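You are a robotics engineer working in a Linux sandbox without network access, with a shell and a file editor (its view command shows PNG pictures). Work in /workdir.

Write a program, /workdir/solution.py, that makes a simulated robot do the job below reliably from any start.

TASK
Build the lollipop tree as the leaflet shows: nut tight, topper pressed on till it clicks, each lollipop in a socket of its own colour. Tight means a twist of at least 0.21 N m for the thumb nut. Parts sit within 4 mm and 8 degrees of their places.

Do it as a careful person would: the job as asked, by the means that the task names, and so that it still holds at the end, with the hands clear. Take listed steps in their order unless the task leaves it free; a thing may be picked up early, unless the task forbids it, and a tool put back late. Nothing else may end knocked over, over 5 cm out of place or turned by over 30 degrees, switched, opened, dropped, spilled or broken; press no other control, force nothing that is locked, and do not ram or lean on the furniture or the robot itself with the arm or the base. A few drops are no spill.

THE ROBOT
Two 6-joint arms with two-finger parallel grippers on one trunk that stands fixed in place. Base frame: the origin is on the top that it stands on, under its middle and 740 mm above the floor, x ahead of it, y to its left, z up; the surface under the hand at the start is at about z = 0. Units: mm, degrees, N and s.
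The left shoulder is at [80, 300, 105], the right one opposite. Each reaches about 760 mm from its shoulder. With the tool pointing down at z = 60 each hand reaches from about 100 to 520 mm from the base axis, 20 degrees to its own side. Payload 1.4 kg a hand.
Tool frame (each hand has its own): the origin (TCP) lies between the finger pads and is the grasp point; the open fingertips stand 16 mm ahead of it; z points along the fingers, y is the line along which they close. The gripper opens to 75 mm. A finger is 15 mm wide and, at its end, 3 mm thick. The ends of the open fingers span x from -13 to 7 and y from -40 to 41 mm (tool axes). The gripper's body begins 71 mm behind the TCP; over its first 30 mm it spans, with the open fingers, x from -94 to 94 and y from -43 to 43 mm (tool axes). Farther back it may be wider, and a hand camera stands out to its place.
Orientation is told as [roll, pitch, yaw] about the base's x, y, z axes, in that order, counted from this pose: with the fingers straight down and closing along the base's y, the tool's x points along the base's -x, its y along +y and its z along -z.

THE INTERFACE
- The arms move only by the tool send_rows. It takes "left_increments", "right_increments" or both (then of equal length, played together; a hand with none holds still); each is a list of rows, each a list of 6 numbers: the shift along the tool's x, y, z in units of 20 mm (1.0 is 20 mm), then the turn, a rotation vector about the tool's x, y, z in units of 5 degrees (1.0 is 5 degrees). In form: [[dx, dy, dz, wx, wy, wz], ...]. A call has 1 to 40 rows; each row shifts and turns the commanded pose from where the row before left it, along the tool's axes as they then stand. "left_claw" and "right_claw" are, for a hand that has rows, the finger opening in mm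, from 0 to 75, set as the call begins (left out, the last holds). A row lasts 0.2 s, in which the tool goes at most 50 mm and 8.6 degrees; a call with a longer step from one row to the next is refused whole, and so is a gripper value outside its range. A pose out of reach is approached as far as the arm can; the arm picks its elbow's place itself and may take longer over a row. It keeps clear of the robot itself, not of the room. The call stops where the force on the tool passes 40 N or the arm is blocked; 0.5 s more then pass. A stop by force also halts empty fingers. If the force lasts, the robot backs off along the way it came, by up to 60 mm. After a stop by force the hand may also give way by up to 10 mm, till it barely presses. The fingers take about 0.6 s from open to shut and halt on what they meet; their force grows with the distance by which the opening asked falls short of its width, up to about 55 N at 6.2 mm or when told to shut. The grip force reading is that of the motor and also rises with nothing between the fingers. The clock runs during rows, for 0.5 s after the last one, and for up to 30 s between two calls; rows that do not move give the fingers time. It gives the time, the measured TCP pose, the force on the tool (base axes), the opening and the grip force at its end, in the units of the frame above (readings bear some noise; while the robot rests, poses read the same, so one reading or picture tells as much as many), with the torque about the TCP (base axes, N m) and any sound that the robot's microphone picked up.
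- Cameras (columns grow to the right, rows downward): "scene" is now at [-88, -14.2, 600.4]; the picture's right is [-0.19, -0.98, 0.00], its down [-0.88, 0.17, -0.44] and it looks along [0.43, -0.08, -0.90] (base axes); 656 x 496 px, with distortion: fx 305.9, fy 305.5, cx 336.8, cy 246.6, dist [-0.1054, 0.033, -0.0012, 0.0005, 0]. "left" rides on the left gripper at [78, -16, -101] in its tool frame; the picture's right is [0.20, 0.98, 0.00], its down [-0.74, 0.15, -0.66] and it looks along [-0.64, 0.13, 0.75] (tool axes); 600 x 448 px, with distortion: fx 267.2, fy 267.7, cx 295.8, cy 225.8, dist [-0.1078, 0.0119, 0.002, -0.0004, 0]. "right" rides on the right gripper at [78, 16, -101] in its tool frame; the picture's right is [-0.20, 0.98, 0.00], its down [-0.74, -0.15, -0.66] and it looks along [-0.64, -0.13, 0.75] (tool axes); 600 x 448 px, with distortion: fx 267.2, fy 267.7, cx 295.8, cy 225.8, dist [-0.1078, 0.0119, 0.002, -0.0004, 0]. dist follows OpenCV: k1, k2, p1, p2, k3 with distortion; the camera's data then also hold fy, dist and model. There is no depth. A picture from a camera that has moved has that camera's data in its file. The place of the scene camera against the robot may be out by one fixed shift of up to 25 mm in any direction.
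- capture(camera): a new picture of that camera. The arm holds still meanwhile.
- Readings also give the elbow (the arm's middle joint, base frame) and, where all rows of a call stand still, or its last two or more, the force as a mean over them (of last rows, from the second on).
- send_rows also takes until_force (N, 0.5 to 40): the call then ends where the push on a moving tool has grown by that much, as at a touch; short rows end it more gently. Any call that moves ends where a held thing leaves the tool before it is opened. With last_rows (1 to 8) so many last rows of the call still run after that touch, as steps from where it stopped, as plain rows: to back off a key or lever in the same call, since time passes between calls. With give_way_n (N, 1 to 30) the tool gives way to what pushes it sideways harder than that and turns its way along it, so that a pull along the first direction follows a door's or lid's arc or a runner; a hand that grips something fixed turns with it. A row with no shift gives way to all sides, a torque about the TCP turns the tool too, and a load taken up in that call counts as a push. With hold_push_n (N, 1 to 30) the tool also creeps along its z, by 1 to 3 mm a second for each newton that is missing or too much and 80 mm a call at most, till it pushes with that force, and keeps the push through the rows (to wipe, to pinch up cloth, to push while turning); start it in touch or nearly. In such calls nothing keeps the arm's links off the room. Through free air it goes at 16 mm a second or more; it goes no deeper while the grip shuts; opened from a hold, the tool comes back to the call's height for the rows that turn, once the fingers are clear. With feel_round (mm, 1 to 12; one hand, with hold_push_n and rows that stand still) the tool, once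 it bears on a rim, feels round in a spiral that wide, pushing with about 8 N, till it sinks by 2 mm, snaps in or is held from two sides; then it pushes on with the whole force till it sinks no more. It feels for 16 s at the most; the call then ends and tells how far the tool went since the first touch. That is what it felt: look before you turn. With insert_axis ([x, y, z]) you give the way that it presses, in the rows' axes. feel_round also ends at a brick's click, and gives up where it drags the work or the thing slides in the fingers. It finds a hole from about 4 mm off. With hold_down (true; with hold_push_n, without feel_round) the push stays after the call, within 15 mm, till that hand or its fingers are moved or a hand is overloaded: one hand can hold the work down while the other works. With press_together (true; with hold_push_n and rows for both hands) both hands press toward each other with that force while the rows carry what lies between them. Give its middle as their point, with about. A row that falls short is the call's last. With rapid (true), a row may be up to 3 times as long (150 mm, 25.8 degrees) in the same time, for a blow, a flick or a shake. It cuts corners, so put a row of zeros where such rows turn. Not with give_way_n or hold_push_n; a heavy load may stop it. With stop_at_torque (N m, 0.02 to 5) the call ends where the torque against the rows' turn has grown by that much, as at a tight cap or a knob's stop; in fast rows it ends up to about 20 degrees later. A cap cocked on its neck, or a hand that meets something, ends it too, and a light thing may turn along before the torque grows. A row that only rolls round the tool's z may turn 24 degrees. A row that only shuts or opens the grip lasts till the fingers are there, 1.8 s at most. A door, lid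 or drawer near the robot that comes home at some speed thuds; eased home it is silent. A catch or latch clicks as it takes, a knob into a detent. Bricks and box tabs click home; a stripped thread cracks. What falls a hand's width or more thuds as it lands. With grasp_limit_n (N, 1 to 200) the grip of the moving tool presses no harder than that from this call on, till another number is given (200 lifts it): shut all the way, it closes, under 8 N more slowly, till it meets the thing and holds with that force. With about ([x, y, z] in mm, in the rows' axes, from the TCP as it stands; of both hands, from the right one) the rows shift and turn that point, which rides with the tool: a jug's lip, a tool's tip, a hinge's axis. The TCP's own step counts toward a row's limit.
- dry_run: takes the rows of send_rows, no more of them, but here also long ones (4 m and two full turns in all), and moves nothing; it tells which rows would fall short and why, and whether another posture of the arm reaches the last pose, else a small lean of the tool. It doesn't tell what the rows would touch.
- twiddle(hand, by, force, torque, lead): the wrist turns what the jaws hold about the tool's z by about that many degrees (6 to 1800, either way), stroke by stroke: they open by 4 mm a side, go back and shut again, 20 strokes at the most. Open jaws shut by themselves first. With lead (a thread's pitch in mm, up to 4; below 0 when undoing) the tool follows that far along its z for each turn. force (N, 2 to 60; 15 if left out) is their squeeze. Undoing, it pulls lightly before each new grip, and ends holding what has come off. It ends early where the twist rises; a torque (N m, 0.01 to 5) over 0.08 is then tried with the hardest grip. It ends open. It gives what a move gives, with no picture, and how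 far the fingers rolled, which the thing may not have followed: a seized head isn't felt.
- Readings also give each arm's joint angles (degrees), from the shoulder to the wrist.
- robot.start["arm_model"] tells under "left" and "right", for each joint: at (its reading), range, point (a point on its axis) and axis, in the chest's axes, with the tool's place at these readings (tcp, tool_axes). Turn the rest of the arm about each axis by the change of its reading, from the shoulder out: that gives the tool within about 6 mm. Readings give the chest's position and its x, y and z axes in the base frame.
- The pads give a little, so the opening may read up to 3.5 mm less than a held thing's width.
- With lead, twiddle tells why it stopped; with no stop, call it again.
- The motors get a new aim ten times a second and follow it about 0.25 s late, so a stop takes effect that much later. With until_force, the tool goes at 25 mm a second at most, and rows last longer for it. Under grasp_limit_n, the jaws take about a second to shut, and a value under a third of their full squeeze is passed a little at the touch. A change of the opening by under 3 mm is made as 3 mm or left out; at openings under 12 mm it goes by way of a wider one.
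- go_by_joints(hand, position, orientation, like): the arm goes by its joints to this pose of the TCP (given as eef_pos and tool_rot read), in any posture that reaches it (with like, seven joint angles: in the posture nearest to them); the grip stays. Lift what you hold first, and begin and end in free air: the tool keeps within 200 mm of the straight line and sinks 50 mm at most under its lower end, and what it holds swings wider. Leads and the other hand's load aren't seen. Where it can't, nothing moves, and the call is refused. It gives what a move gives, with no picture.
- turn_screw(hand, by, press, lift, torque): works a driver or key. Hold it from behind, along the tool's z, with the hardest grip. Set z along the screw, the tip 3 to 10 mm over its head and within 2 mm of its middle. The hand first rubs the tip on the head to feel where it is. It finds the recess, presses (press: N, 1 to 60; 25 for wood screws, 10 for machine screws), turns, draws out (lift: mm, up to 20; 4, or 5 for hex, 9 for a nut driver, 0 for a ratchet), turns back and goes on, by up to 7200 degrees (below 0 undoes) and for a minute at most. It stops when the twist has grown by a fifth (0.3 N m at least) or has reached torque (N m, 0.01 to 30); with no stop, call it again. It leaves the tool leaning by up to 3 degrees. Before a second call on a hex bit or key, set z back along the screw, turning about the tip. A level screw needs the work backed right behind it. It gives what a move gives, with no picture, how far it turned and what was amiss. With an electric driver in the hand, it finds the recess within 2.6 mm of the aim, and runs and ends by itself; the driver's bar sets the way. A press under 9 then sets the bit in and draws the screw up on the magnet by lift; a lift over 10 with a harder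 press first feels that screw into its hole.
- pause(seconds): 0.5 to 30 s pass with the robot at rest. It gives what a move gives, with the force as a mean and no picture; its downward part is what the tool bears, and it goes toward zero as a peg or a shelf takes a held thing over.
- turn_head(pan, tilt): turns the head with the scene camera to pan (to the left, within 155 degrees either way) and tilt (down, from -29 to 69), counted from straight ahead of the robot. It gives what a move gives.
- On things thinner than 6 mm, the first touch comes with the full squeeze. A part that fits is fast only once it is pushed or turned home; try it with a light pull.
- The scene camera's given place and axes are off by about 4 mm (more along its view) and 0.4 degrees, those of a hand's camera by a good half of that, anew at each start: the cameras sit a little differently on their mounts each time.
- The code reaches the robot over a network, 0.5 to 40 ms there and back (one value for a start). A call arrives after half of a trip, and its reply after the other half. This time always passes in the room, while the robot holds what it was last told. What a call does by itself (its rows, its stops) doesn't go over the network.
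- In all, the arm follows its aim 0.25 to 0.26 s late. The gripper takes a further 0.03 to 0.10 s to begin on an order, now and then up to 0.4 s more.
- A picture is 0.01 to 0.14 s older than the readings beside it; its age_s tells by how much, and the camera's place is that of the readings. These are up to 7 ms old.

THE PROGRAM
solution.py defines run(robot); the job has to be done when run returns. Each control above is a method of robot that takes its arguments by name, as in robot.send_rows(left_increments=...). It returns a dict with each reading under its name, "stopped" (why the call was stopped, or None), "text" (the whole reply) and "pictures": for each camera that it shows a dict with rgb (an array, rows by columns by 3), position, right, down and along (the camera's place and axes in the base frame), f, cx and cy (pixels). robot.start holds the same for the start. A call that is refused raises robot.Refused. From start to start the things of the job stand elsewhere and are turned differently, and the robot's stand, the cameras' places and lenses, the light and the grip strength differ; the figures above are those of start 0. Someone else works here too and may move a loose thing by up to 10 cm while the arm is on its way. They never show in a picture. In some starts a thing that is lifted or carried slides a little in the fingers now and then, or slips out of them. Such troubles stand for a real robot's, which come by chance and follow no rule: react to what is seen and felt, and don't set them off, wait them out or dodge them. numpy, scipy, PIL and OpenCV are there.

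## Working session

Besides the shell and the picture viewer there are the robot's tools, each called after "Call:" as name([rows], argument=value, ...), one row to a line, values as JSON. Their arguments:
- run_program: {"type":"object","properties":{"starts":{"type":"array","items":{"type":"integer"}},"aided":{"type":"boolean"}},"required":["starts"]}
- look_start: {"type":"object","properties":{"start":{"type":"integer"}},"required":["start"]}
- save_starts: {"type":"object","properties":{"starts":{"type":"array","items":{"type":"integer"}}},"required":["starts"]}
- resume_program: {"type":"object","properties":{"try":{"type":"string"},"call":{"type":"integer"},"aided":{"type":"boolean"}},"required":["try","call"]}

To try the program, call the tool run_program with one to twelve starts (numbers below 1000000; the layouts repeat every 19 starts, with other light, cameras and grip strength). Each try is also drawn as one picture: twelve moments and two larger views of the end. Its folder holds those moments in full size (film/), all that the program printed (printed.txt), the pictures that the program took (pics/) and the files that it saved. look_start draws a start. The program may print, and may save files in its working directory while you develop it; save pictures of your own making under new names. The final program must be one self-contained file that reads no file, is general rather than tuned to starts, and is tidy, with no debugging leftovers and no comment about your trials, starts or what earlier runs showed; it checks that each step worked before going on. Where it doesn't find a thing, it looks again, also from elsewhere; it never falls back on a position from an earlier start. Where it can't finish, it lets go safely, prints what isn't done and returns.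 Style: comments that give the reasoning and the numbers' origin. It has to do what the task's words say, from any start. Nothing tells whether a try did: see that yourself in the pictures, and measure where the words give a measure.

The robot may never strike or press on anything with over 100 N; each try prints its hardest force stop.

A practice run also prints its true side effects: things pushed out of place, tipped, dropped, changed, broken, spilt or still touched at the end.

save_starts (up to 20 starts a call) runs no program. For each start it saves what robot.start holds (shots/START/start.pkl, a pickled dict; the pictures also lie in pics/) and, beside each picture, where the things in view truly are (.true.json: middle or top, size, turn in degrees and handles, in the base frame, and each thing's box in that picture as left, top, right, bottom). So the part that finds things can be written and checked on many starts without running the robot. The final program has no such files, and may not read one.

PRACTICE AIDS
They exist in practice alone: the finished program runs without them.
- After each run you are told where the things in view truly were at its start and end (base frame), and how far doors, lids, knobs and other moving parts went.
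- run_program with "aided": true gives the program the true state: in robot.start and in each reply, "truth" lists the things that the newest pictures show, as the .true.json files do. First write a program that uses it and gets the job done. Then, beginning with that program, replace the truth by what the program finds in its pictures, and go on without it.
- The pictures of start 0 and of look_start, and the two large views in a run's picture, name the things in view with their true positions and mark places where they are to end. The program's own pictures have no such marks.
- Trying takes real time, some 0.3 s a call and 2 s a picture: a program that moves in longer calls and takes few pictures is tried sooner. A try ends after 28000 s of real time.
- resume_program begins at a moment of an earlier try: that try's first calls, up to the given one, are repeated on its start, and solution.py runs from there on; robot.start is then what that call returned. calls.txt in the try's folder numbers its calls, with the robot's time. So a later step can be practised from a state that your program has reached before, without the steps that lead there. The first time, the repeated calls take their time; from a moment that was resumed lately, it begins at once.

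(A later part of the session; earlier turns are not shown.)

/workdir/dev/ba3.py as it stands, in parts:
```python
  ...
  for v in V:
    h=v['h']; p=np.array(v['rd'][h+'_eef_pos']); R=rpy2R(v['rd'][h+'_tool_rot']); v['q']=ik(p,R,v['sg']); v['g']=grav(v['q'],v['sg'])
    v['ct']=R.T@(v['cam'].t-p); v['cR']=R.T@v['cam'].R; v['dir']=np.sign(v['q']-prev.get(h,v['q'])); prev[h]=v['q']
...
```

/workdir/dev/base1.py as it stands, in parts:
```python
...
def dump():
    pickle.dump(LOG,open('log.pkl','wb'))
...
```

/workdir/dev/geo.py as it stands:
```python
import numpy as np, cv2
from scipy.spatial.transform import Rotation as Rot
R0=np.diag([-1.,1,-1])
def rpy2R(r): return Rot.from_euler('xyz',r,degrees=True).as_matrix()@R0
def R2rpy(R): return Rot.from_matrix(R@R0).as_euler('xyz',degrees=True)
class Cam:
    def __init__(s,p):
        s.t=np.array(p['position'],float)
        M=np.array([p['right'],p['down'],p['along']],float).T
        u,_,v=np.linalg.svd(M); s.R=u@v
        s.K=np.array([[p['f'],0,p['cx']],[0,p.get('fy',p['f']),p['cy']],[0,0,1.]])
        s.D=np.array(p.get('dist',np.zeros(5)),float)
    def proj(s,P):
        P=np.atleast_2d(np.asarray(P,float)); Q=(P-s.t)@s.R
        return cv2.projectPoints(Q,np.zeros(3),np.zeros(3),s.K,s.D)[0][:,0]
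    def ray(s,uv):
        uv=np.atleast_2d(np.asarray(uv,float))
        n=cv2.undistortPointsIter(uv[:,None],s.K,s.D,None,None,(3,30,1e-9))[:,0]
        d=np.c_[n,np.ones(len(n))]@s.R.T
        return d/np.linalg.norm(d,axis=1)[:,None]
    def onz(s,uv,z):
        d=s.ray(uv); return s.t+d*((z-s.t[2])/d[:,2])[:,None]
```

View /tmp/a.png

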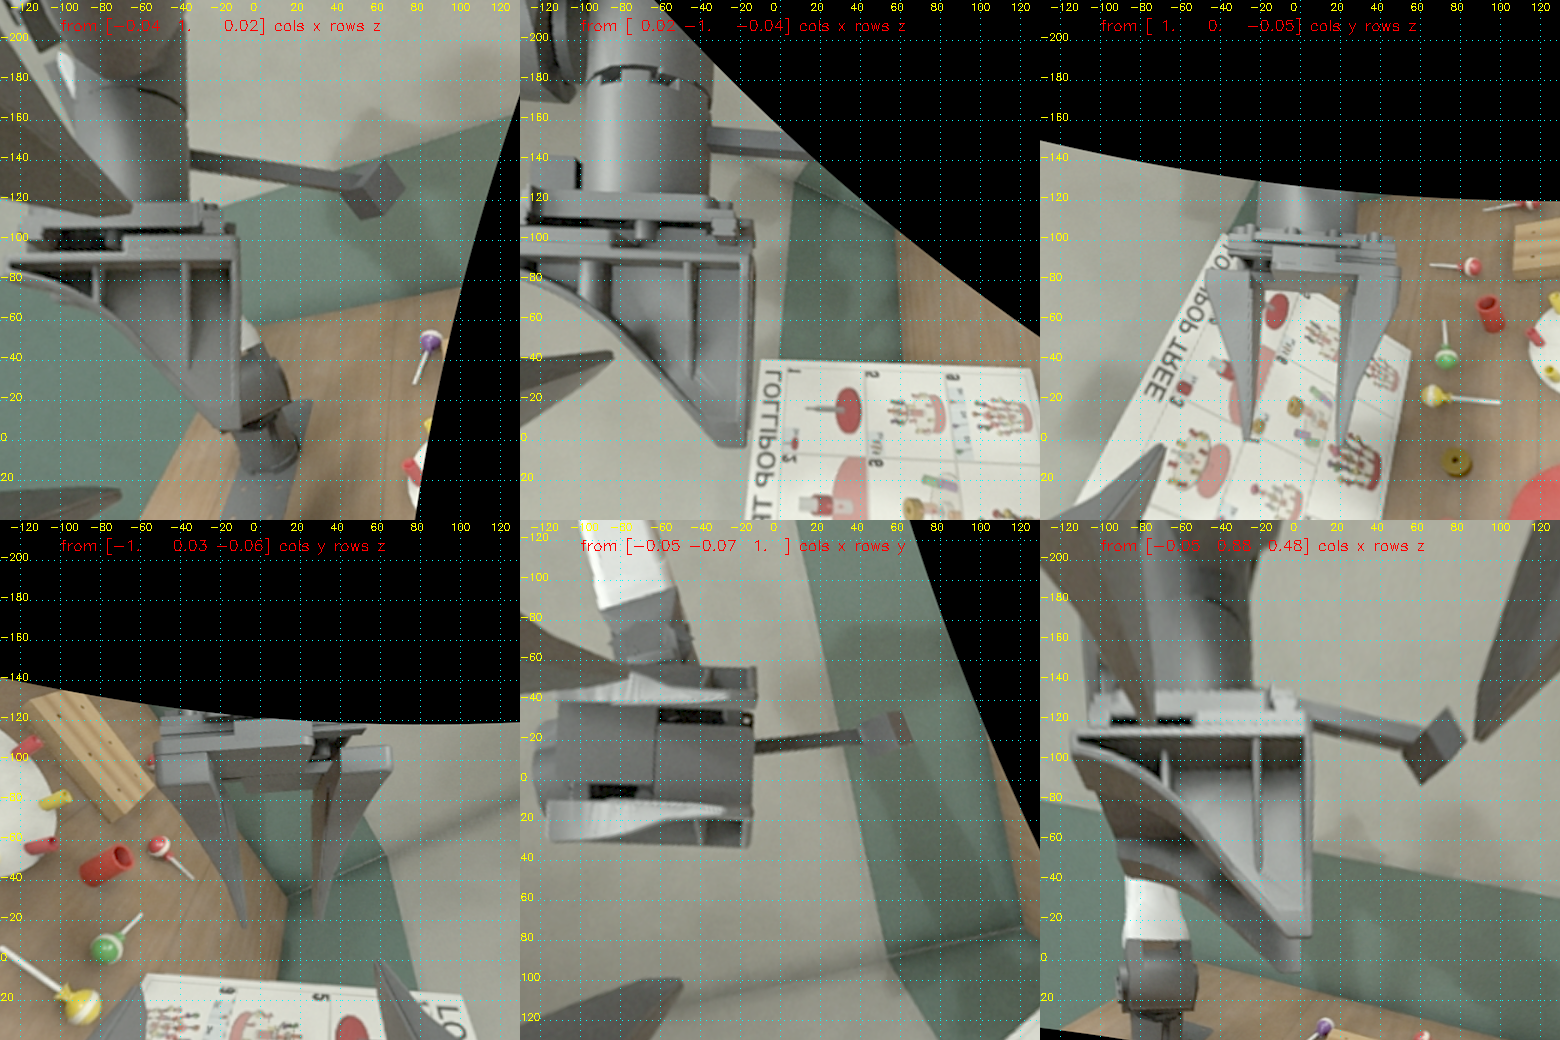

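View /tmp/b.png

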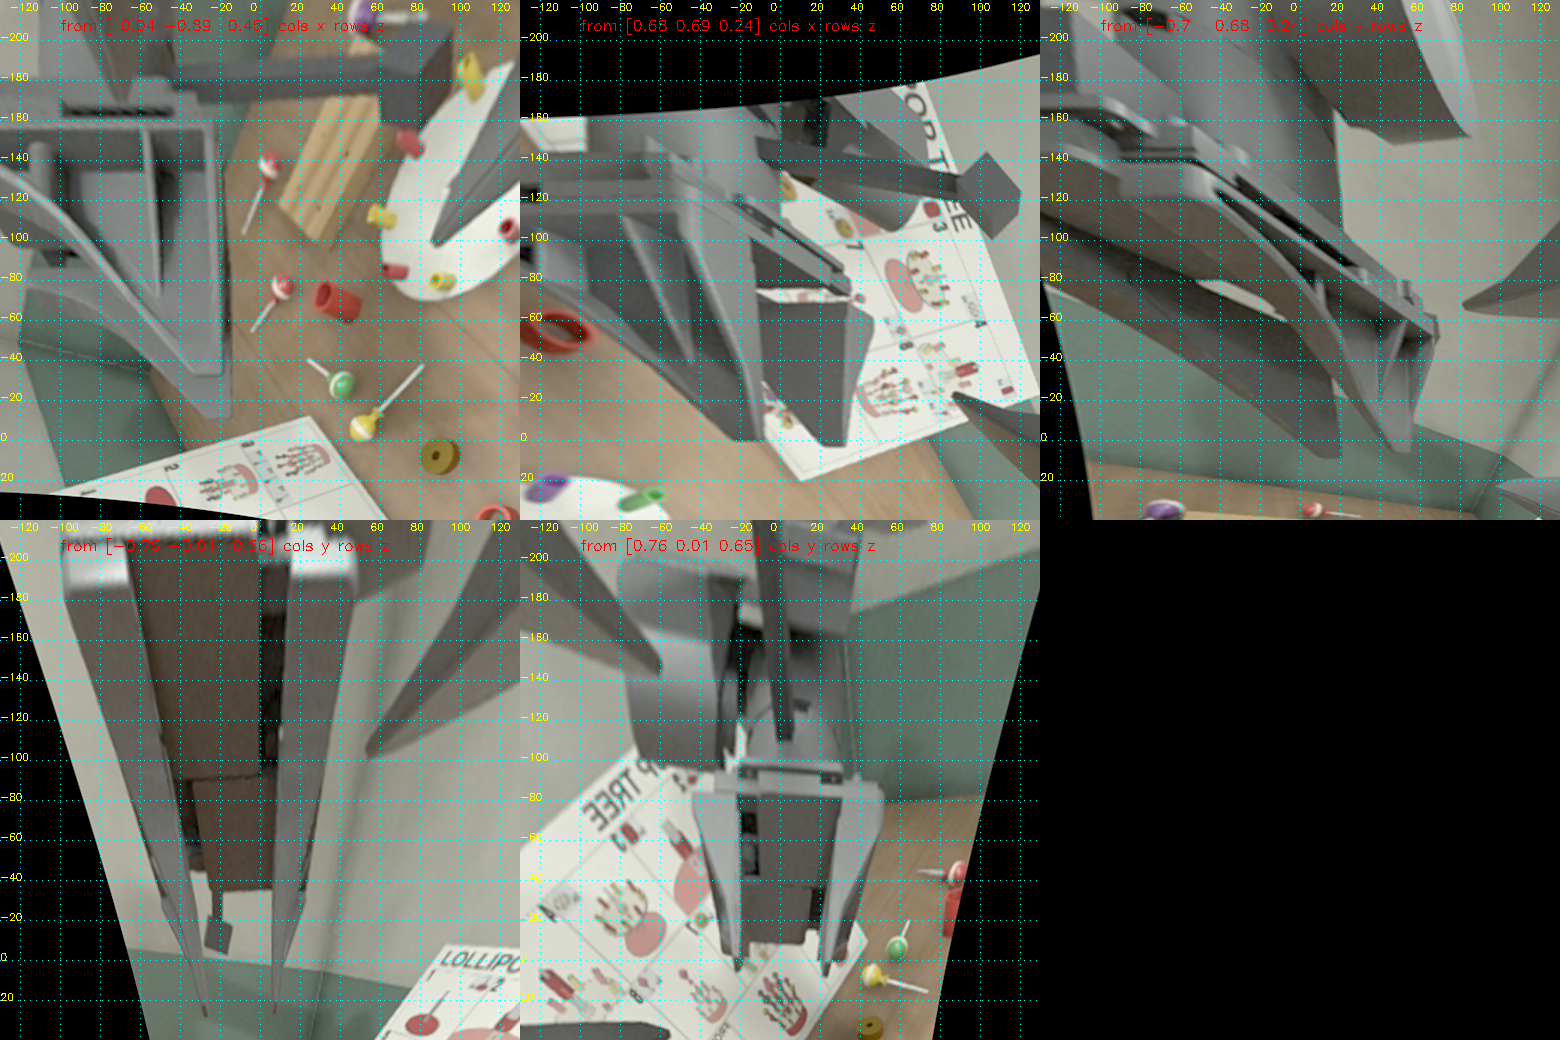

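```bash
mkdir -p /workdir/src; cd /workdir; cat > src/10_geometry.py <<'EOF'


# ----------------------------------------------------------------------------------------------
# Geometry
# ----------------------------------------------------------------------------------------------

X, Y, Z = np.eye(3)


def unit(v):
    v = np.asarray(v, float)
    return v / np.maximum(np.linalg.norm(v, axis=-1, keepdims=True), 1e-12)


def norm(v):
    return np.linalg.norm(v, axis=-1)


def angle(a, b):
    return np.degrees(np.arccos(np.clip(np.sum(unit(a) * unit(b), -1), -1, 1)))


def heading(degrees):
    """Level unit vectors at these angles from the base's x."""
    a = np.radians(degrees)
    return np.stack([np.cos(a), np.sin(a), np.zeros_like(a)], -1)


def bearing(v):
    return np.degrees(np.arctan2(v[..., 1], v[..., 0]))


def square_to(axis):
    """Two unit vectors that make a right-handed frame with this axis."""
    u = unit(np.cross(Y if abs(axis[1]) < 0.9 else Z, axis))
    return u, np.cross(axis, u)


def turn(axis, degrees):
    """Poses (4 x 4) that turn about axis 0, 1 or 2; an array of angles gives an array of poses."""
    a = np.radians(np.asarray(degrees, float))
    i, j = (axis + 1) % 3, (axis + 2) % 3
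    T = np.zeros(a.shape + (4, 4))
    T[..., axis, axis] = T[..., 3, 3] = 1
    T[..., i, i] = T[..., j, j] = np.cos(a)
    T[..., j, i] = np.sin(a)
    T[..., i, j] = -T[..., j, i]
    return T


def shift(p):
    p = np.asarray(p, float)
    T = np.broadcast_to(np.eye(4), p.shape[:-1] + (4, 4)).copy()
    T[..., :3, 3] = p
    return T


def frame(origin, z, x_like):
    """Poses with this origin and z, whose x lies as near to x_like as it can."""
    z = unit(z)
    y = unit(np.cross(z, x_like))
    origin, y, z = np.broadcast_arrays(np.asarray(origin, float), y, z)
    T = shift(origin)
    T[..., :3, :3] = np.stack([np.cross(y, z), y, z], -1)
    return T


def inverse(T):
    out = T.copy()
    out[..., :3, :3] = np.swapaxes(T[..., :3, :3], -1, -2)
    out[..., :3, 3] = -np.einsum("...ji,...j->...i", T[..., :3, :3], T[..., :3, 3])
    return out


def carry(T, points):
    """Points (n x 3) given in the frames T, in the frame that T is given in."""
    return np.asarray(points, float) @ np.swapaxes(T[..., :3, :3], -1, -2) + T[..., None, :3, 3]


def pose_of(step):
    """A shift (mm) and a rotation vector (degrees) as a pose."""
    T = shift(step[:3])
    T[:3, :3] = Rotation.from_rotvec(step[3:], degrees=True).as_matrix()
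    return T


def step_of(T):
    return np.r_[T[:3, 3], Rotation.from_matrix(T[:3, :3]).as_rotvec(degrees=True)]


def between(A, B, mm=10.0, degrees=4.0):
    """Poses on the straight way from A (left out) to B, no farther apart than told."""
    step = step_of(inverse(A) @ B)
    n = max(1, int(np.ceil(max(norm(step[:3]) / mm, norm(step[3:]) / degrees))))
    return np.array([A @ pose_of(step * (i + 1) / n) for i in range(n)])


def least_squares(residuals, x, steps=8):
    """Gauss-Newton with numerical slopes; gives the solution and its covariance."""
    x = np.array(x, float)
    for _ in range(steps):
        r = residuals(x)
        J = np.stack([(residuals(x + d) - r) / 1e-3 for d in np.eye(len(x)) * 1e-3], 1)
        covariance = np.linalg.inv(J.T @ J + 1e-9 * np.eye(len(x)))
        change = covariance @ (J.T @ r)
        x -= change
        if np.abs(change).max() < 3e-3:
            break
    return x, covariance


# ----------------------------------------------------------------------------------------------
# Kinematics
# ----------------------------------------------------------------------------------------------

# The six joints in right-handed angles: base yaw, shoulder, elbow, wrist pitch, wrist swing, roll.
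# Axes, offsets and ranges are those of robot.start["arm_model"]; side is +1 left, -1 right.
JOINT_AXES = (2, 1, 1, 1, 0, 2)
LINKS = ((20, 0, 105), (0, 0, 264), (-60, 0, 245), (0, 0, 74.1), (0, 0, 0), (44, 0, 166.3))
JOINT_LOW = np.array([-148.0, -88, 2, -88, -88, -118])
JOINT_HIGH = np.array([148.0, 118, 175, 88, 88, 118])
TOOL_DOWN = np.diag([-1.0, 1, -1, 1])

# Weight (N) at the middle of each link from the upper arm on, as usual for an arm of this size.
# Under it the gears bend (degrees per N m) and take up their play (degrees) unseen by the motors;
# both were fitted to hand camera pictures over the whole workspace.
LINK_WEIGHTS = (0, 14, 10, 4.4, 3.9, 6.9)
GEAR_BEND = np.array([0, 0.04, 0.08, 0.18, 0.2, 0])
GEAR_PLAY = np.array([0, 0, 0, 0.13, 0.13, 0.08])
YAW_PLAY = 0.1


def arm_foot(side):
    return np.array([60.0, 300 * side, 0])


def chain(q, side):
    """The frames of the six joints and of the tool, for any array of joint angles."""
    q = np.asarray(q, float)
    T, frames = shift(arm_foot(side)), []
    for k, (axis, link) in enumerate(zip(JOINT_AXES, LINKS)):
        T = T @ turn(axis, q[..., k])
        frames.append(T)
        T = T @ shift(link)
    return frames + [T]


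def forward(q, side):
    return chain(q, side)[-1]


def backward(T, side):
    """Joint angles (elbow up) for any array of tool poses; NaN where the arm is too short."""
    wrist = (T @ shift(-np.array(LINKS[5])))[..., :3, 3] - arm_foot(side)
    yaw = bearing(wrist)
    M = turn(2, -yaw) @ T
    lean = np.degrees(np.arctan2(M[..., 0, 2], M[..., 2, 2])) % 360
    swing = -np.degrees(np.arcsin(np.clip(M[..., 1, 2], -1, 1)))
    roll = bearing((turn(0, -swing) @ turn(1, -lean) @ M)[..., :3, 0])
    out = norm(wrist[..., :2]) - LINKS[0][0] - LINKS[3][2] * np.sin(np.radians(lean))
    up = wrist[..., 2] - LINKS[0][2] - LINKS[3][2] * np.cos(np.radians(lean))
    upper, fore = LINKS[1][2], norm(LINKS[2])
    with np.errstate(invalid="ignore"):
        bend = np.arccos((out**2 + up**2 - upper**2 - fore**2) / (2 * upper * fore))
    shoulder = np.degrees(np.arctan2(out, up) - np.arctan2(fore * np.sin(bend), upper + fore * np.cos(bend)))
    elbow = np.degrees(bend + np.arctan2(-LINKS[2][0], LINKS[2][2]))
    return np.stack([yaw, shoulder, elbow, lean - shoulder - elbow, swing, roll], -1)


def sag(q, side):
    """How far the links hang off the motors' angles under their own weight."""
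    frames = chain(q, side)
    places = [F[..., :3, 3] for F in frames]
    middles = [(a + b) / 2 for a, b in zip(places[:5], places[1:6])]
    middles.append((frames[5] @ shift([5, 0, 80]))[..., :3, 3])
    torque = np.stack([
        sum(np.sum(np.cross(middles[k] - places[j], -Z) * frames[j][..., :3, axis], -1) * LINK_WEIGHTS[k]
            for k in range(j, 6)) for j, axis in enumerate(JOINT_AXES)], -1) / 1000
    return GEAR_BEND * torque + GEAR_PLAY * np.tanh(torque / 0.03)


def read_pose(reply, name):
    """The tool's pose as the motors tell it."""
    roll, pitch, yaw = reply[name + "_tool_rot"]
    return shift(reply[name + "_eef_pos"]) @ turn(2, yaw) @ turn(1, pitch) @ turn(0, roll) @ TOOL_DOWN
EOF
cat > src/00_head.py <<'EOF'
"""Builds the lollipop tree."""

import cv2
import numpy as np
from scipy import ndimage
from scipy.spatial.transform import Rotation
EOF
cat > dev/calib_try.py <<'EOF'
import sys,pickle,time
exec(open('/workdir/src/00_head.py').read()+open('/workdir/src/10_geometry.py').read())
sys.path.insert(0,'/workdir/dev')
from geo import Cam
np.set_printoptions(linewidth=200,suppress=True,precision=2)
def load(run):
    V=[];prev={}
    for tag,r in pickle.load(open(run+'/log.pkl','rb')):
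        if tag[0]=='snap' and tag[1]!='scene':
            h=tag[1]; sg=1 if h=='left' else -1; p=r['pictures'][h]; c=Cam(p); T=read_pose(tag[2],h); q=backward(T,sg)
            C=shift(c.t); C[:3,:3]=c.R
            d=np.sign(q[0]-prev.get(h,q[0])); prev[h]=q[0]
            V.append(dict(h=h,sg=sg,rgb=p['rgb'],cam=c,mount=inverse(T)@C,q=q+sag(q,sg)-np.r_[YAW_PLAY*d,0,0,0,0,0],rd=tag[2],F=np.abs(tag[2][h+'_wrist_force']).max(),st=tag[2]['stopped']))
    return V
def features(V):
    sift=cv2.SIFT_create(contrastThreshold=0.015,enable_precise_upscale=True)
    for v in V:
        m=np.full(v['rgb'].shape[:2],255,np.uint8); cv2.fillPoly(m,[np.array([[215,150],[385,150],[540,290],[500,448],[90,448],[70,290]])],0)
        k,d=sift.detectAndCompute(cv2.cvtColor(v['rgb'],cv2.COLOR_RGB2GRAY),m)
        v['d']=np.sqrt(d/d.sum(1,keepdims=True)); v['ray']=v['cam'].ray([x.pt for x in k])@v['cam'].R
def calibrate(V):
    bf=cv2.BFMatcher(); M=[]
    for i,a in enumerate(V):
        for j,b in enumerate(V[:i]):
            m=[(x.queryIdx,x.trainIdx) for x,y in bf.knnMatch(a['d'],b['d'],2) if x.distance<.75*y.distance]
            if len(m)<12: continue
            ia,ib=np.array(m).T; ra,rb=a['ray'][ia],b['ray'][ib]
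            E,inl=cv2.findEssentialMat(ra[:,:2]/ra[:,2:],rb[:,:2]/rb[:,2:],np.eye(3),cv2.RANSAC,.999,1/267)
            if inl is None or inl.sum()<12: continue
            k=inl[:,0]>0; M.append(np.c_[np.tile([i,j],(k.sum(),1)),ra[k],rb[k],np.full(k.sum(),min(1,(25/k.sum())**.5))])
    M=np.vstack(M); I,J=M[:,:2].T.astype(int)
    sig=np.tile([2]*6+[2.5]*3+[.3]*3,2)
    def cams(x):
        x=(x*sig).reshape(2,12)
        return np.array([forward(v['q']+x[int(v['sg']<0),:6],v['sg'])@shift(x[int(v['sg']<0),6:9])@v['mount']@pose_of(np.r_[0,0,0,x[int(v['sg']<0),9:]]) for v in V])
    def gap(x):
        C=cams(x); a=np.einsum('nij,nj->ni',C[I,:3,:3],M[:,2:5]); b=np.einsum('nij,nj->ni',C[J,:3,:3],M[:,5:8]); t=C[I,:3,3]-C[J,:3,3]
        return 267*np.sum(np.cross(a,b)*t,1)/np.sqrt(norm(np.cross(a,t))**2+norm(np.cross(b,t))**2)
    x=np.zeros(24)
    for s in (20,10,5,2.5,1.5,1,1):
        w=M[:,8]/np.sqrt(1+(gap(x)/s)**2)/s
        x,cov=least_squares(lambda x:np.r_[w*gap(x),x],x,2)
    print(len(V),len(M),'median gap',np.median(np.abs(gap(x))).round(2),(x*sig).reshape(2,12).tolist() if 0 else '')
    print((x*sig).reshape(2,12)); 
    return (x*sig).reshape(2,12),cams(x),(np.sqrt(np.diag(cov))*sig).reshape(2,12)
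if __name__=='__main__':
    for run in ('003_start0','003_start19','004_start3'):
        V=[v for v in load('/workdir/runs/'+run) if v['F']<8 and not v['st'] and v['rd'][v['h']+'_opening']>70]; features(V); t=time.time()
        x,C,sd=calibrate(V); print(sd,time.time()-t)
        for v,c in zip(V,C): v['C']=c; del v['d']
        pickle.dump((V,x),open(f'/tmp/cal_{run}.pkl','wb'))
        if run=='003_start0':
            features(V)
            for k in range(3): calibrate(V[k::4])
EOF
python3 dev/calib_try.py
```

```text
70 29520 median gap 0.32 
[[-0.13 -0.43  0.37  0.64 -1.72 -0.09  0.7  -1.76  0.21  0.01  0.03 -0.03]
 [ 1.16 -0.14 -0.56  0.54  1.72  1.76 -5.42 -1.14  1.78  0.34  0.04  0.13]]
[[0.03 0.03 0.08 0.07 0.01 0.29 0.14 0.62 0.15 0.02 0.19 0.22]
 [0.03 0.04 0.07 0.06 0.01 0.29 0.13 0.59 0.14 0.02 0.19 0.22]] 48.72679853439331
18 1068 median gap 0.31 
[[ 0.06 -1.11  1.33  0.19 -1.5  -0.12  0.71 -1.09  0.24  0.04 -0.04 -0.01]
 [ 1.22  0.06 -0.45  0.38  1.7   1.68 -4.34 -1.93  0.66  0.3   0.13  0.22]]
18 1979 median gap 0.28 
[[-0.2  -0.55  0.9  -0.14 -1.58 -0.27  1.26 -2.1   0.93  0.05  0.02  0.09]
 [ 0.88  0.05 -0.82  0.75  1.75  1.76 -4.32 -0.43  3.56  0.11  0.05  0.09]]
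17 1773 median gap 0.27 
[[-0.28 -1.05  0.57  0.91 -1.71 -0.26  1.39 -1.48  0.97 -0.09 -0.06 -0.  ]
 [ 1.41 -0.3  -0.56  0.6   1.83  1.85 -4.49 -2.09  1.42  0.22  0.18  0.27]]
70 33933 median gap 0.43 
[[-0.03 -0.23 -0.04  0.9  -1.7  -0.08 -2.06 -0.62 -3.98 -0.18 -0.07 -0.07]
 [ 1.09 -0.18 -0.65  0.61  1.73  2.05 -2.13 -0.83 -0.08  0.19 -0.03  0.  ]]
[[0.02 0.03 0.08 0.07 0.01 0.29 0.14 0.61 0.15 0.02 0.19 0.22]
 [0.02 0.04 0.07 0.06 0.01 0.29 0.13 0.61 0.15 0.02 0.19 0.22]] 74.78433775901794
28 6600 median gap 0.39 
[[-1.87 -0.36 -0.46 -1.04  0.97 -3.98 -0.18  2.17  3.76 -0.39 -0.17 -0.35]
 [-1.92  0.54 -0.87  4.59  0.73  2.58 -1.24  0.4  -2.56  0.31  0.24  0.25]]
[[0.08 0.07 0.2  0.2  0.03 0.29 0.3  0.66 0.45 0.05 0.19 0.22]
 [0.07 0.15 0.21 0.17 0.04 0.29 0.33 0.67 0.38 0.06 0.19 0.22]] 10.912984371185303
```

```bash
cd /workdir; cat > /tmp/k.py <<'EOF'
import sys; sys.path.insert(0,'dev')
from calib_try import *
_,x=pickle.load(open('/tmp/cal_004_start3.pkl','rb'))
out=[];S=[]
for v in load('runs/005_start3'):
    c=v['cam']; C=forward(v['q']+x[1,:6],-1)@shift(x[1,6:9])@v['mount']@pose_of(np.r_[0,0,0,x[1,9:]]); c.t,c.R=C[:3,3],C[:3,:3]
    q=backward(read_pose(v['rd'],'left'),1); T=forward(q+sag(q,1)+x[0,:6],1); pl,Rl=T[:3,3],T[:3,:3]
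    d=Rl.T@(c.t-pl-Rl@[-5,0,-45]); d/=np.linalg.norm(d)
    k=np.abs(d).argmax(); ax=[i for i in range(3) if i!=k]
    s=3;u=np.arange(-110,110,1/s); w=np.arange(-190,30,1/s) if k!=2 else u
    P=np.zeros((len(w),len(u),3)); P[...,ax[0]]=u[None]; P[...,ax[1]]=w[:,None]
    if k==2: P[...,2]=-71
    if k==0: P[...,0]=5 if d[0]>0 else -90
    if k==1: P[...,1]=21*np.sign(d[1])
    uv=c.proj(pl+P.reshape(-1,3)@Rl.T).reshape(len(w),len(u),2).astype(np.float32)
    im=cv2.remap(v['rgb'],uv[...,0],uv[...,1],cv2.INTER_CUBIC); im=(255*(im/255.)**.55).astype(np.uint8)
    for a in range(-100,110,20):
        im[::6,int((a+110)*s)]=(0,255,255); cv2.putText(im,str(a),(int((a+110)*s)-10,10),0,.4,(255,255,0))
    for a in range(-180 if k!=2 else -100,30 if k!=2 else 110,20):
        im[int((a-w[0])*s),::6]=(0,255,255); cv2.putText(im,str(a),(0,int((a-w[0])*s)),0,.4,(255,255,0))
    cv2.putText(im,f'from {d.round(2)} cols {"xyz"[ax[0]]} rows {"xyz"[ax[1]]}',(60,30),0,.5,(255,0,0)); out.append(im)
cv2.imwrite('/tmp/a.png',np.vstack([np.hstack([out[0],out[1],out[2]]),np.hstack([out[3],out[4],out[10]])])[...,::-1])
EOF
python3 /tmp/k.py
```

```text
(no output)
```

View /tmp/a.png

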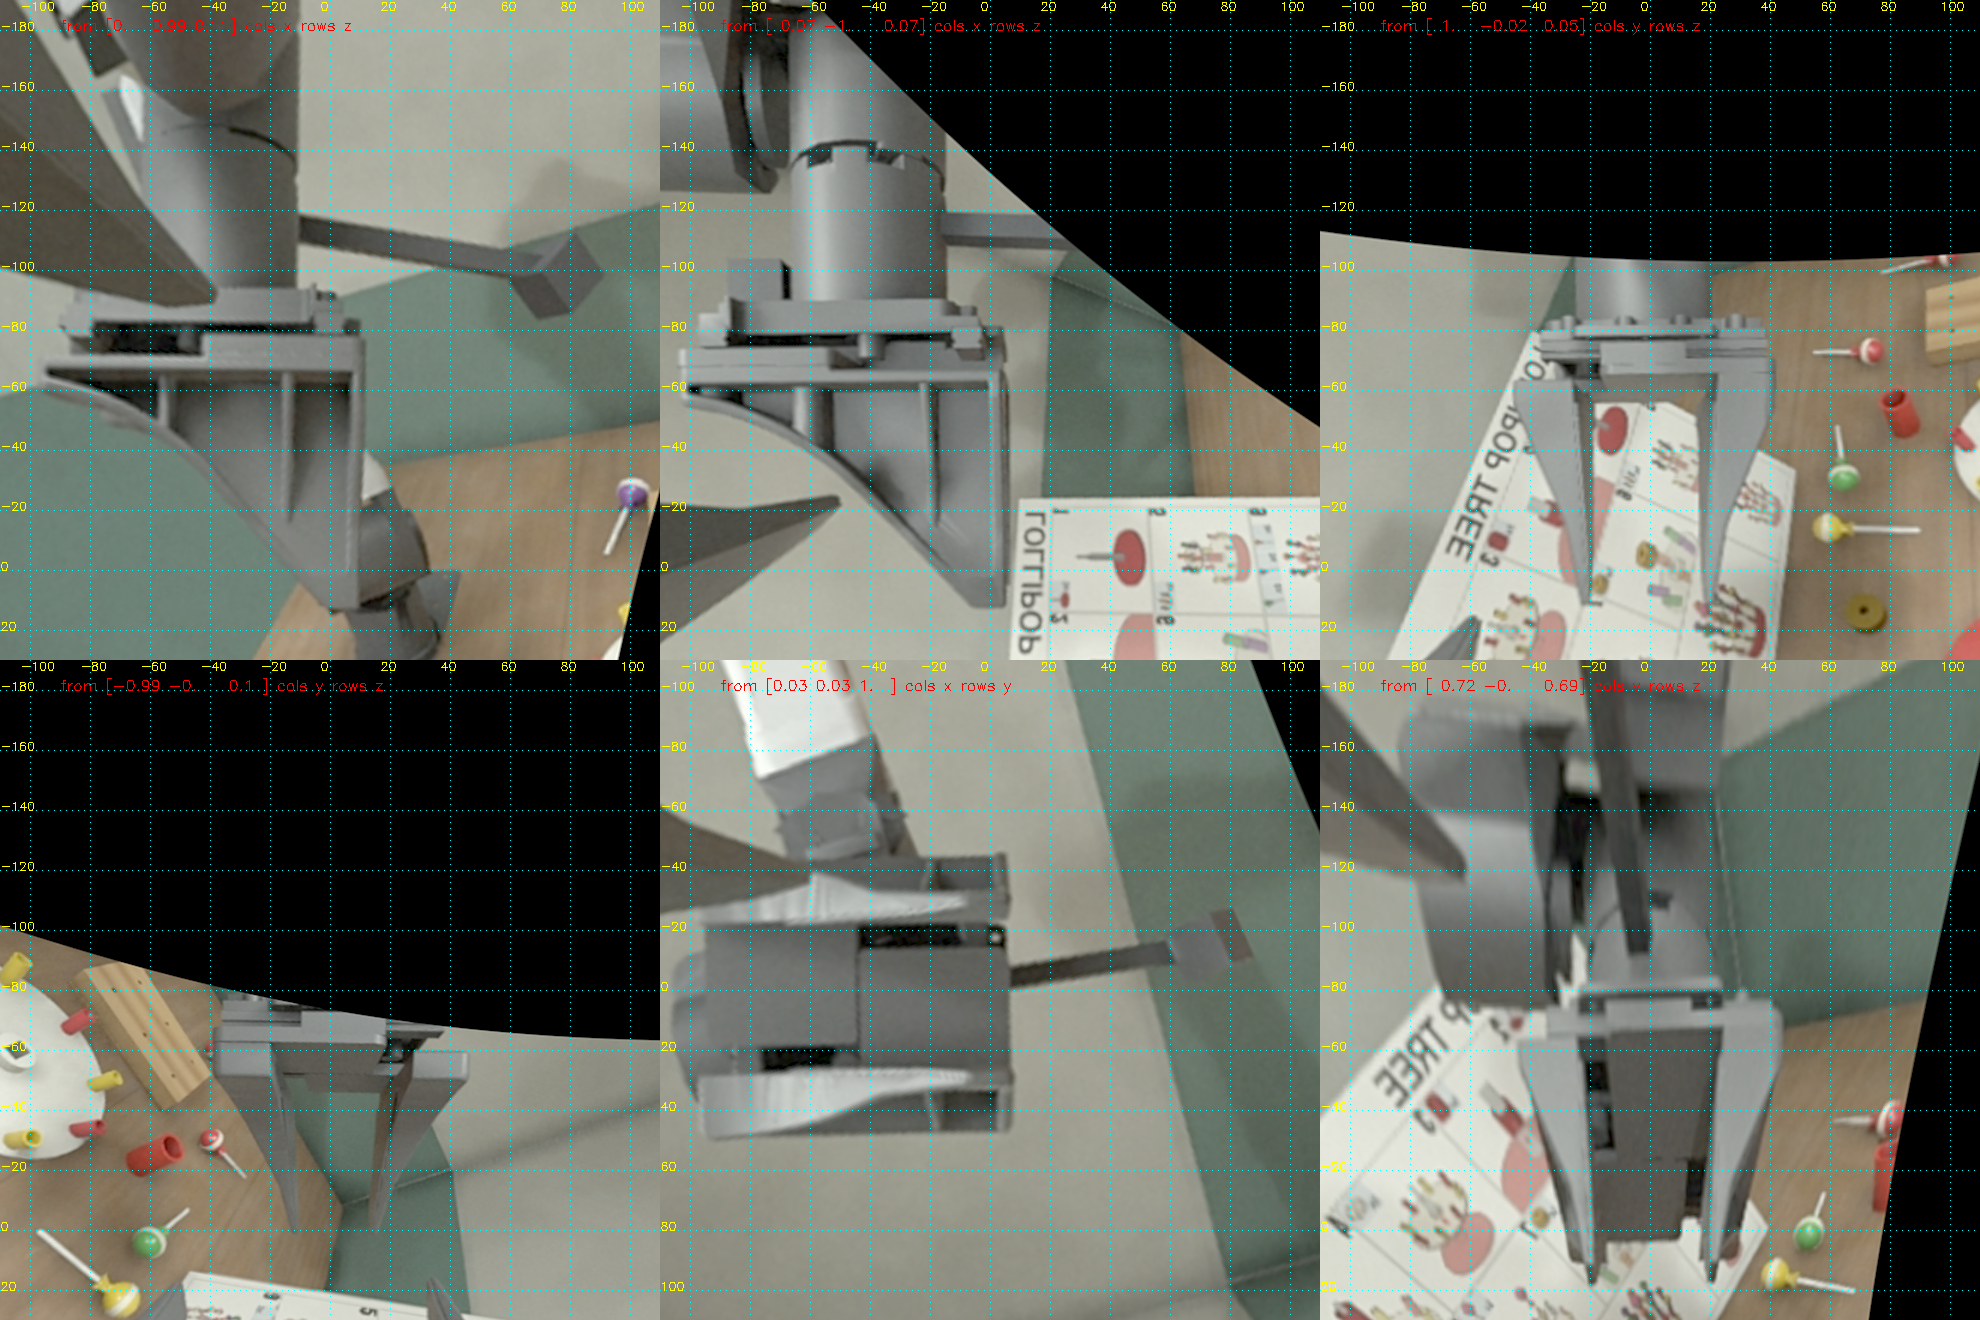

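```bash
cd /workdir; cat > /tmp/k.py <<'EOF'
import sys; sys.path.insert(0,'dev')
from geo import *
import pickle,json
np.set_printoptions(linewidth=200,suppress=True,precision=2)
for i in range(19):
    s=pickle.load(open(f'shots/{i}/start.pkl','rb')); o=[]
    for cam in ('scene','left','right'):
        im=s['pictures'][cam]['rgb']; f=cv2.GaussianBlur(im.astype(np.float32),(0,0),1.5)+1
        u=np.log(f[...,0]/f[...,1]); v=np.log(f[...,2]/f[...,1])
        m=(u>.15)&(u<.6)&(v<-.15)&(v>-.7)
        w=(np.abs(u)<.15)&(v>-.25)&(v<.15); w&=f[...,1]>np.percentile(f[...,1][w],90)
        noise=np.median(np.abs(im[...,1]+1-f[...,1])[m])*1.48
        o.append(f"{cam} wood {np.median(f[m],0).round().astype(int)} u {np.median(u[m]):.2f} v {np.median(v[m]):.2f} wh {np.median(f[w],0).round().astype(int)} n {noise:.1f}")
    print(i,' | '.join(o))
V,x=pickle.load(open('/tmp/cal_003_start0.pkl','rb')) if 0 else (0,0)
from PIL import Image
W=Image.new('RGB',(1800,1344))
for k,i in enumerate((1,3,4,5,9,10,11,14,17)):
    W.paste(Image.open(f'shots/{i}/pics/000_{"left" if k%2 else "right"}.png'),((k%3)*600,(k//3)*448))
W.save('/tmp/a.png')
EOF
python3 /tmp/k.py
```

```text
0 scene wood [98 78 60] u 0.22 v -0.27 wh [196 194 173] n 1.5 | left wood [84 66 48] u 0.25 v -0.32 wh [226 226 216] n 1.0 | right wood [103  84  64] u 0.20 v -0.30 wh [189 193 183] n 0.8
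1 scene wood [103  77  58] u 0.27 v -0.28 wh [189 181 168] n 2.2 | left wood [131  93  66] u 0.33 v -0.34 wh [234 209 186] n 1.6 | right wood [112  86  64] u 0.26 v -0.30 wh [183 177 165] n 1.1
2 scene wood [112  88  65] u 0.25 v -0.30 wh [210 204 190] n 1.7 | left wood [79 62 42] u 0.24 v -0.34 wh [183 185 173] n 0.9 | right wood [116  92  67] u 0.24 v -0.33 wh [198 191 156] n 0.8
3 scene wood [122  96  73] u 0.24 v -0.28 wh [220 217 206] n 1.3 | left wood [81 64 45] u 0.24 v -0.33 wh [202 202 193] n 1.0 | right wood [119  97  70] u 0.20 v -0.32 wh [199 202 183] n 1.1
4 scene wood [119  91  65] u 0.26 v -0.34 wh [243 233 192] n 1.5 | left wood [118  92  65] u 0.24 v -0.36 wh [193 188 168] n 1.2 | right wood [103  82  59] u 0.24 v -0.35 wh [188 187 170] n 2.2
5 scene wood [90 70 56] u 0.25 v -0.24 wh [187 180 164] n 1.3 | left wood [125  92  70] u 0.30 v -0.29 wh [ 92 103  91] n 1.0 | right wood [111  89  70] u 0.23 v -0.23 wh [181 179 178] n 1.1
6 scene wood [119  94  72] u 0.24 v -0.27 wh [230 228 211] n 1.5 | left wood [115  92  71] u 0.23 v -0.26 wh [256 256 256] n 0.9 | right wood [102  80  61] u 0.23 v -0.28 wh [187 182 157] n 1.0
7 scene wood [121  91  68] u 0.29 v -0.28 wh [222 206 179] n 2.0 | left wood [93 67 46] u 0.32 v -0.35 wh [214 200 184] n 2.3 | right wood [123  94  71] u 0.26 v -0.27 wh [206 195 167] n 0.9
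8 scene wood [92 76 59] u 0.20 v -0.25 wh [172 177 174] n 1.4 | left wood [73 58 42] u 0.24 v -0.31 wh [199 200 194] n 2.2 | right wood [106  85  68] u 0.22 v -0.24 wh [177 174 156] n 2.0
9 scene wood [125  96  71] u 0.26 v -0.30 wh [238 229 207] n 2.9 | left wood [105  78  56] u 0.29 v -0.32 wh [233 224 213] n 1.4 | right wood [119  91  68] u 0.28 v -0.29 wh [200 187 159] n 2.0
10 scene wood [111  86  65] u 0.26 v -0.28 wh [204 194 170] n 2.8 | left wood [84 64 43] u 0.27 v -0.35 wh [173 170 157] n 0.9 | right wood [116  92  69] u 0.23 v -0.30 wh [204 200 180] n 2.0
11 scene wood [95 73 55] u 0.26 v -0.29 wh [188 179 153] n 2.5 | left wood [112  88  67] u 0.25 v -0.29 wh [92 90 86] n 1.0 | right wood [105  82  63] u 0.26 v -0.28 wh [209 204 197] n 2.4
12 scene wood [87 73 56] u 0.19 v -0.26 wh [188 194 177] n 1.4 | left wood [100  80  60] u 0.22 v -0.29 wh [167 165 156] n 1.0 | right wood [103  79  58] u 0.27 v -0.31 wh [188 179 166] n 1.4
13 scene wood [129  99  71] u 0.26 v -0.33 wh [210 205 176] n 2.4 | left wood [96 74 52] u 0.26 v -0.36 wh [206 201 181] n 2.3 | right wood [130 100  70] u 0.26 v -0.35 wh [220 206 162] n 1.5
14 scene wood [94 72 55] u 0.27 v -0.28 wh [193 184 161] n 2.0 | left wood [103  81  61] u 0.24 v -0.30 wh [209 207 195] n 0.9 | right wood [102  82  64] u 0.24 v -0.27 wh [171 167 156] n 1.0
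15 scene wood [108  85  63] u 0.24 v -0.32 wh [204 202 189] n 1.5 | left wood [75 57 39] u 0.28 v -0.38 wh [204 198 178] n 1.3 | right wood [106  80  58] u 0.28 v -0.33 wh [166 155 130] n 1.4
16 scene wood [95 73 54] u 0.26 v -0.31 wh [185 179 163] n 1.7 | left wood [90 68 50] u 0.27 v -0.32 wh [241 235 222] n 1.2 | right wood [119  91  66] u 0.27 v -0.34 wh [195 184 160] n 1.0
17 scene wood [109  84  59] u 0.27 v -0.34 wh [194 187 163] n 1.4 | left wood [91 69 47] u 0.29 v -0.38 wh [187 179 156] n 1.9 | right wood [129  97  68] u 0.27 v -0.37 wh [224 208 164] n 1.0
18 scene wood [118  96  72] u 0.20 v -0.30 wh [198 205 195] n 2.5 | left wood [84 63 42] u 0.28 v -0.38 wh [190 184 167] n 1.1 | right wood [147 115  84] u 0.24 v -0.32 wh [255 247 200] n 1.9
```

View /tmp/a.png

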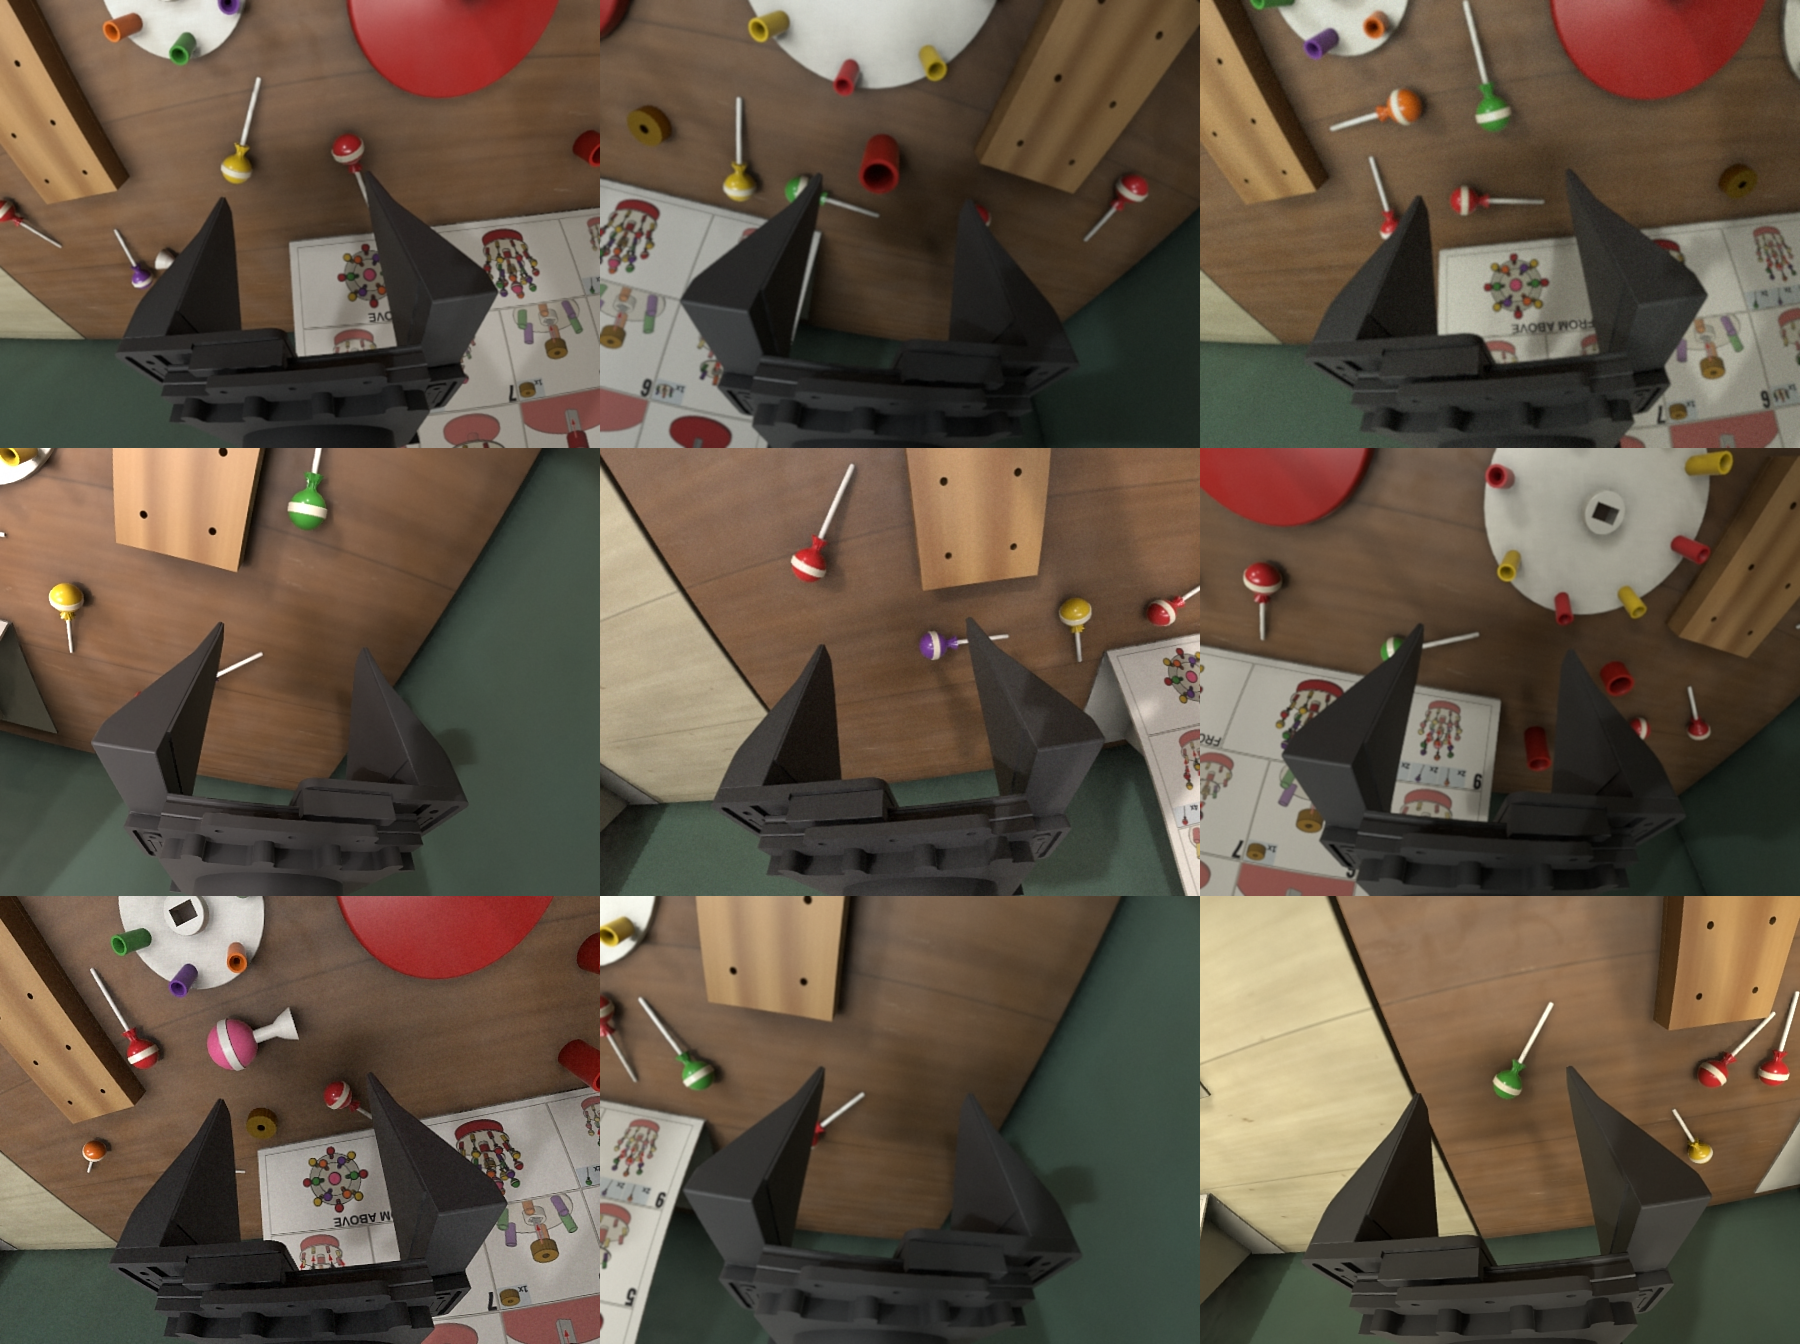

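```bash
cd /workdir; cat > dev/ortho.py <<'EOF'
import sys; sys.path.insert(0,'/workdir/dev')
from calib_try import *
def getV(run):
    V,x=pickle.load(open(f'/tmp/cal_{run}.pkl','rb'))
    for v in V: v['cam'].t,v['cam'].R=v['C'][:3,3],v['C'][:3,:3]
    return V
FM=np.zeros((448,600),np.uint8); cv2.fillPoly(FM,[np.array([[215,160],[385,160],[540,290],[500,448],[90,448],[70,290]])],1)
def patch(v,o,a,b,half,s,halfb=None):
    u=np.arange(-half,half,1/s); w=np.arange(-(halfb or half),(halfb or half),1/s)
    P=np.asarray(o,float)+u[None,:,None]*a+w[:,None,None]*b
    uv=v['cam'].proj(P.reshape(-1,3)).reshape(len(w),len(u),2).astype(np.float32)
    return cv2.remap(v['rgb'],uv[...,0],uv[...,1],cv2.INTER_CUBIC)
def seen(v,o):
    c=v['cam']; q=(np.asarray(o,float)-c.t)@c.R
    if q[2]<0 or abs(q[0]/q[2])>1.1: return False
    u,w=c.proj(o)[0]; return 20<u<580 and 20<w<428 and not FM[int(w),int(u)]
def grid(im,half,s,step,halfb=None):
    im=im.copy(); halfb=halfb or half
    for a in range(-(half//step)*step,half,step):
        im[::8,int((a+half)*s)]=(0,255,255); cv2.putText(im,str(a),(int((a+half)*s)-6,10),0,.33,(0,0,255))
    for a in range(-(halfb//step)*step,halfb,step):
        im[int((a+halfb)*s),::8]=(0,255,255); cv2.putText(im,str(a),(0,int((a+halfb)*s)),0,.33,(0,0,255))
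    return im
def comp(V,o,half,s,step=10):
    L=[patch(v,o,X,-Y,half,s) for v in V if seen(v,o)]
    im=grid(np.median(L,0).astype(np.uint8),half,s,step); cv2.putText(im,f'{o} n={len(L)}',(20,25),0,.45,(255,0,255)); return im
def save(rows,f='/tmp/a.png'):
    rows=[np.hstack(r) for r in rows]; w=max(r.shape[1] for r in rows)
    cv2.imwrite(f,np.vstack([np.pad(r,((0,0),(0,w-r.shape[1]),(0,0))) for r in rows])[...,::-1])
EOF
cat > /tmp/k.py <<'EOF'
import sys; sys.path.insert(0,'dev')
from ortho import *
V=getV('003_start0')
save([[comp(V,[325,115,z],90,3.4,20) for z in (4,12,28)],[comp(V,[324,-253,z],60,5.1) for z in (4,12,28)]])
EOF
python3 /tmp/k.py
```

```text
(no output)
```

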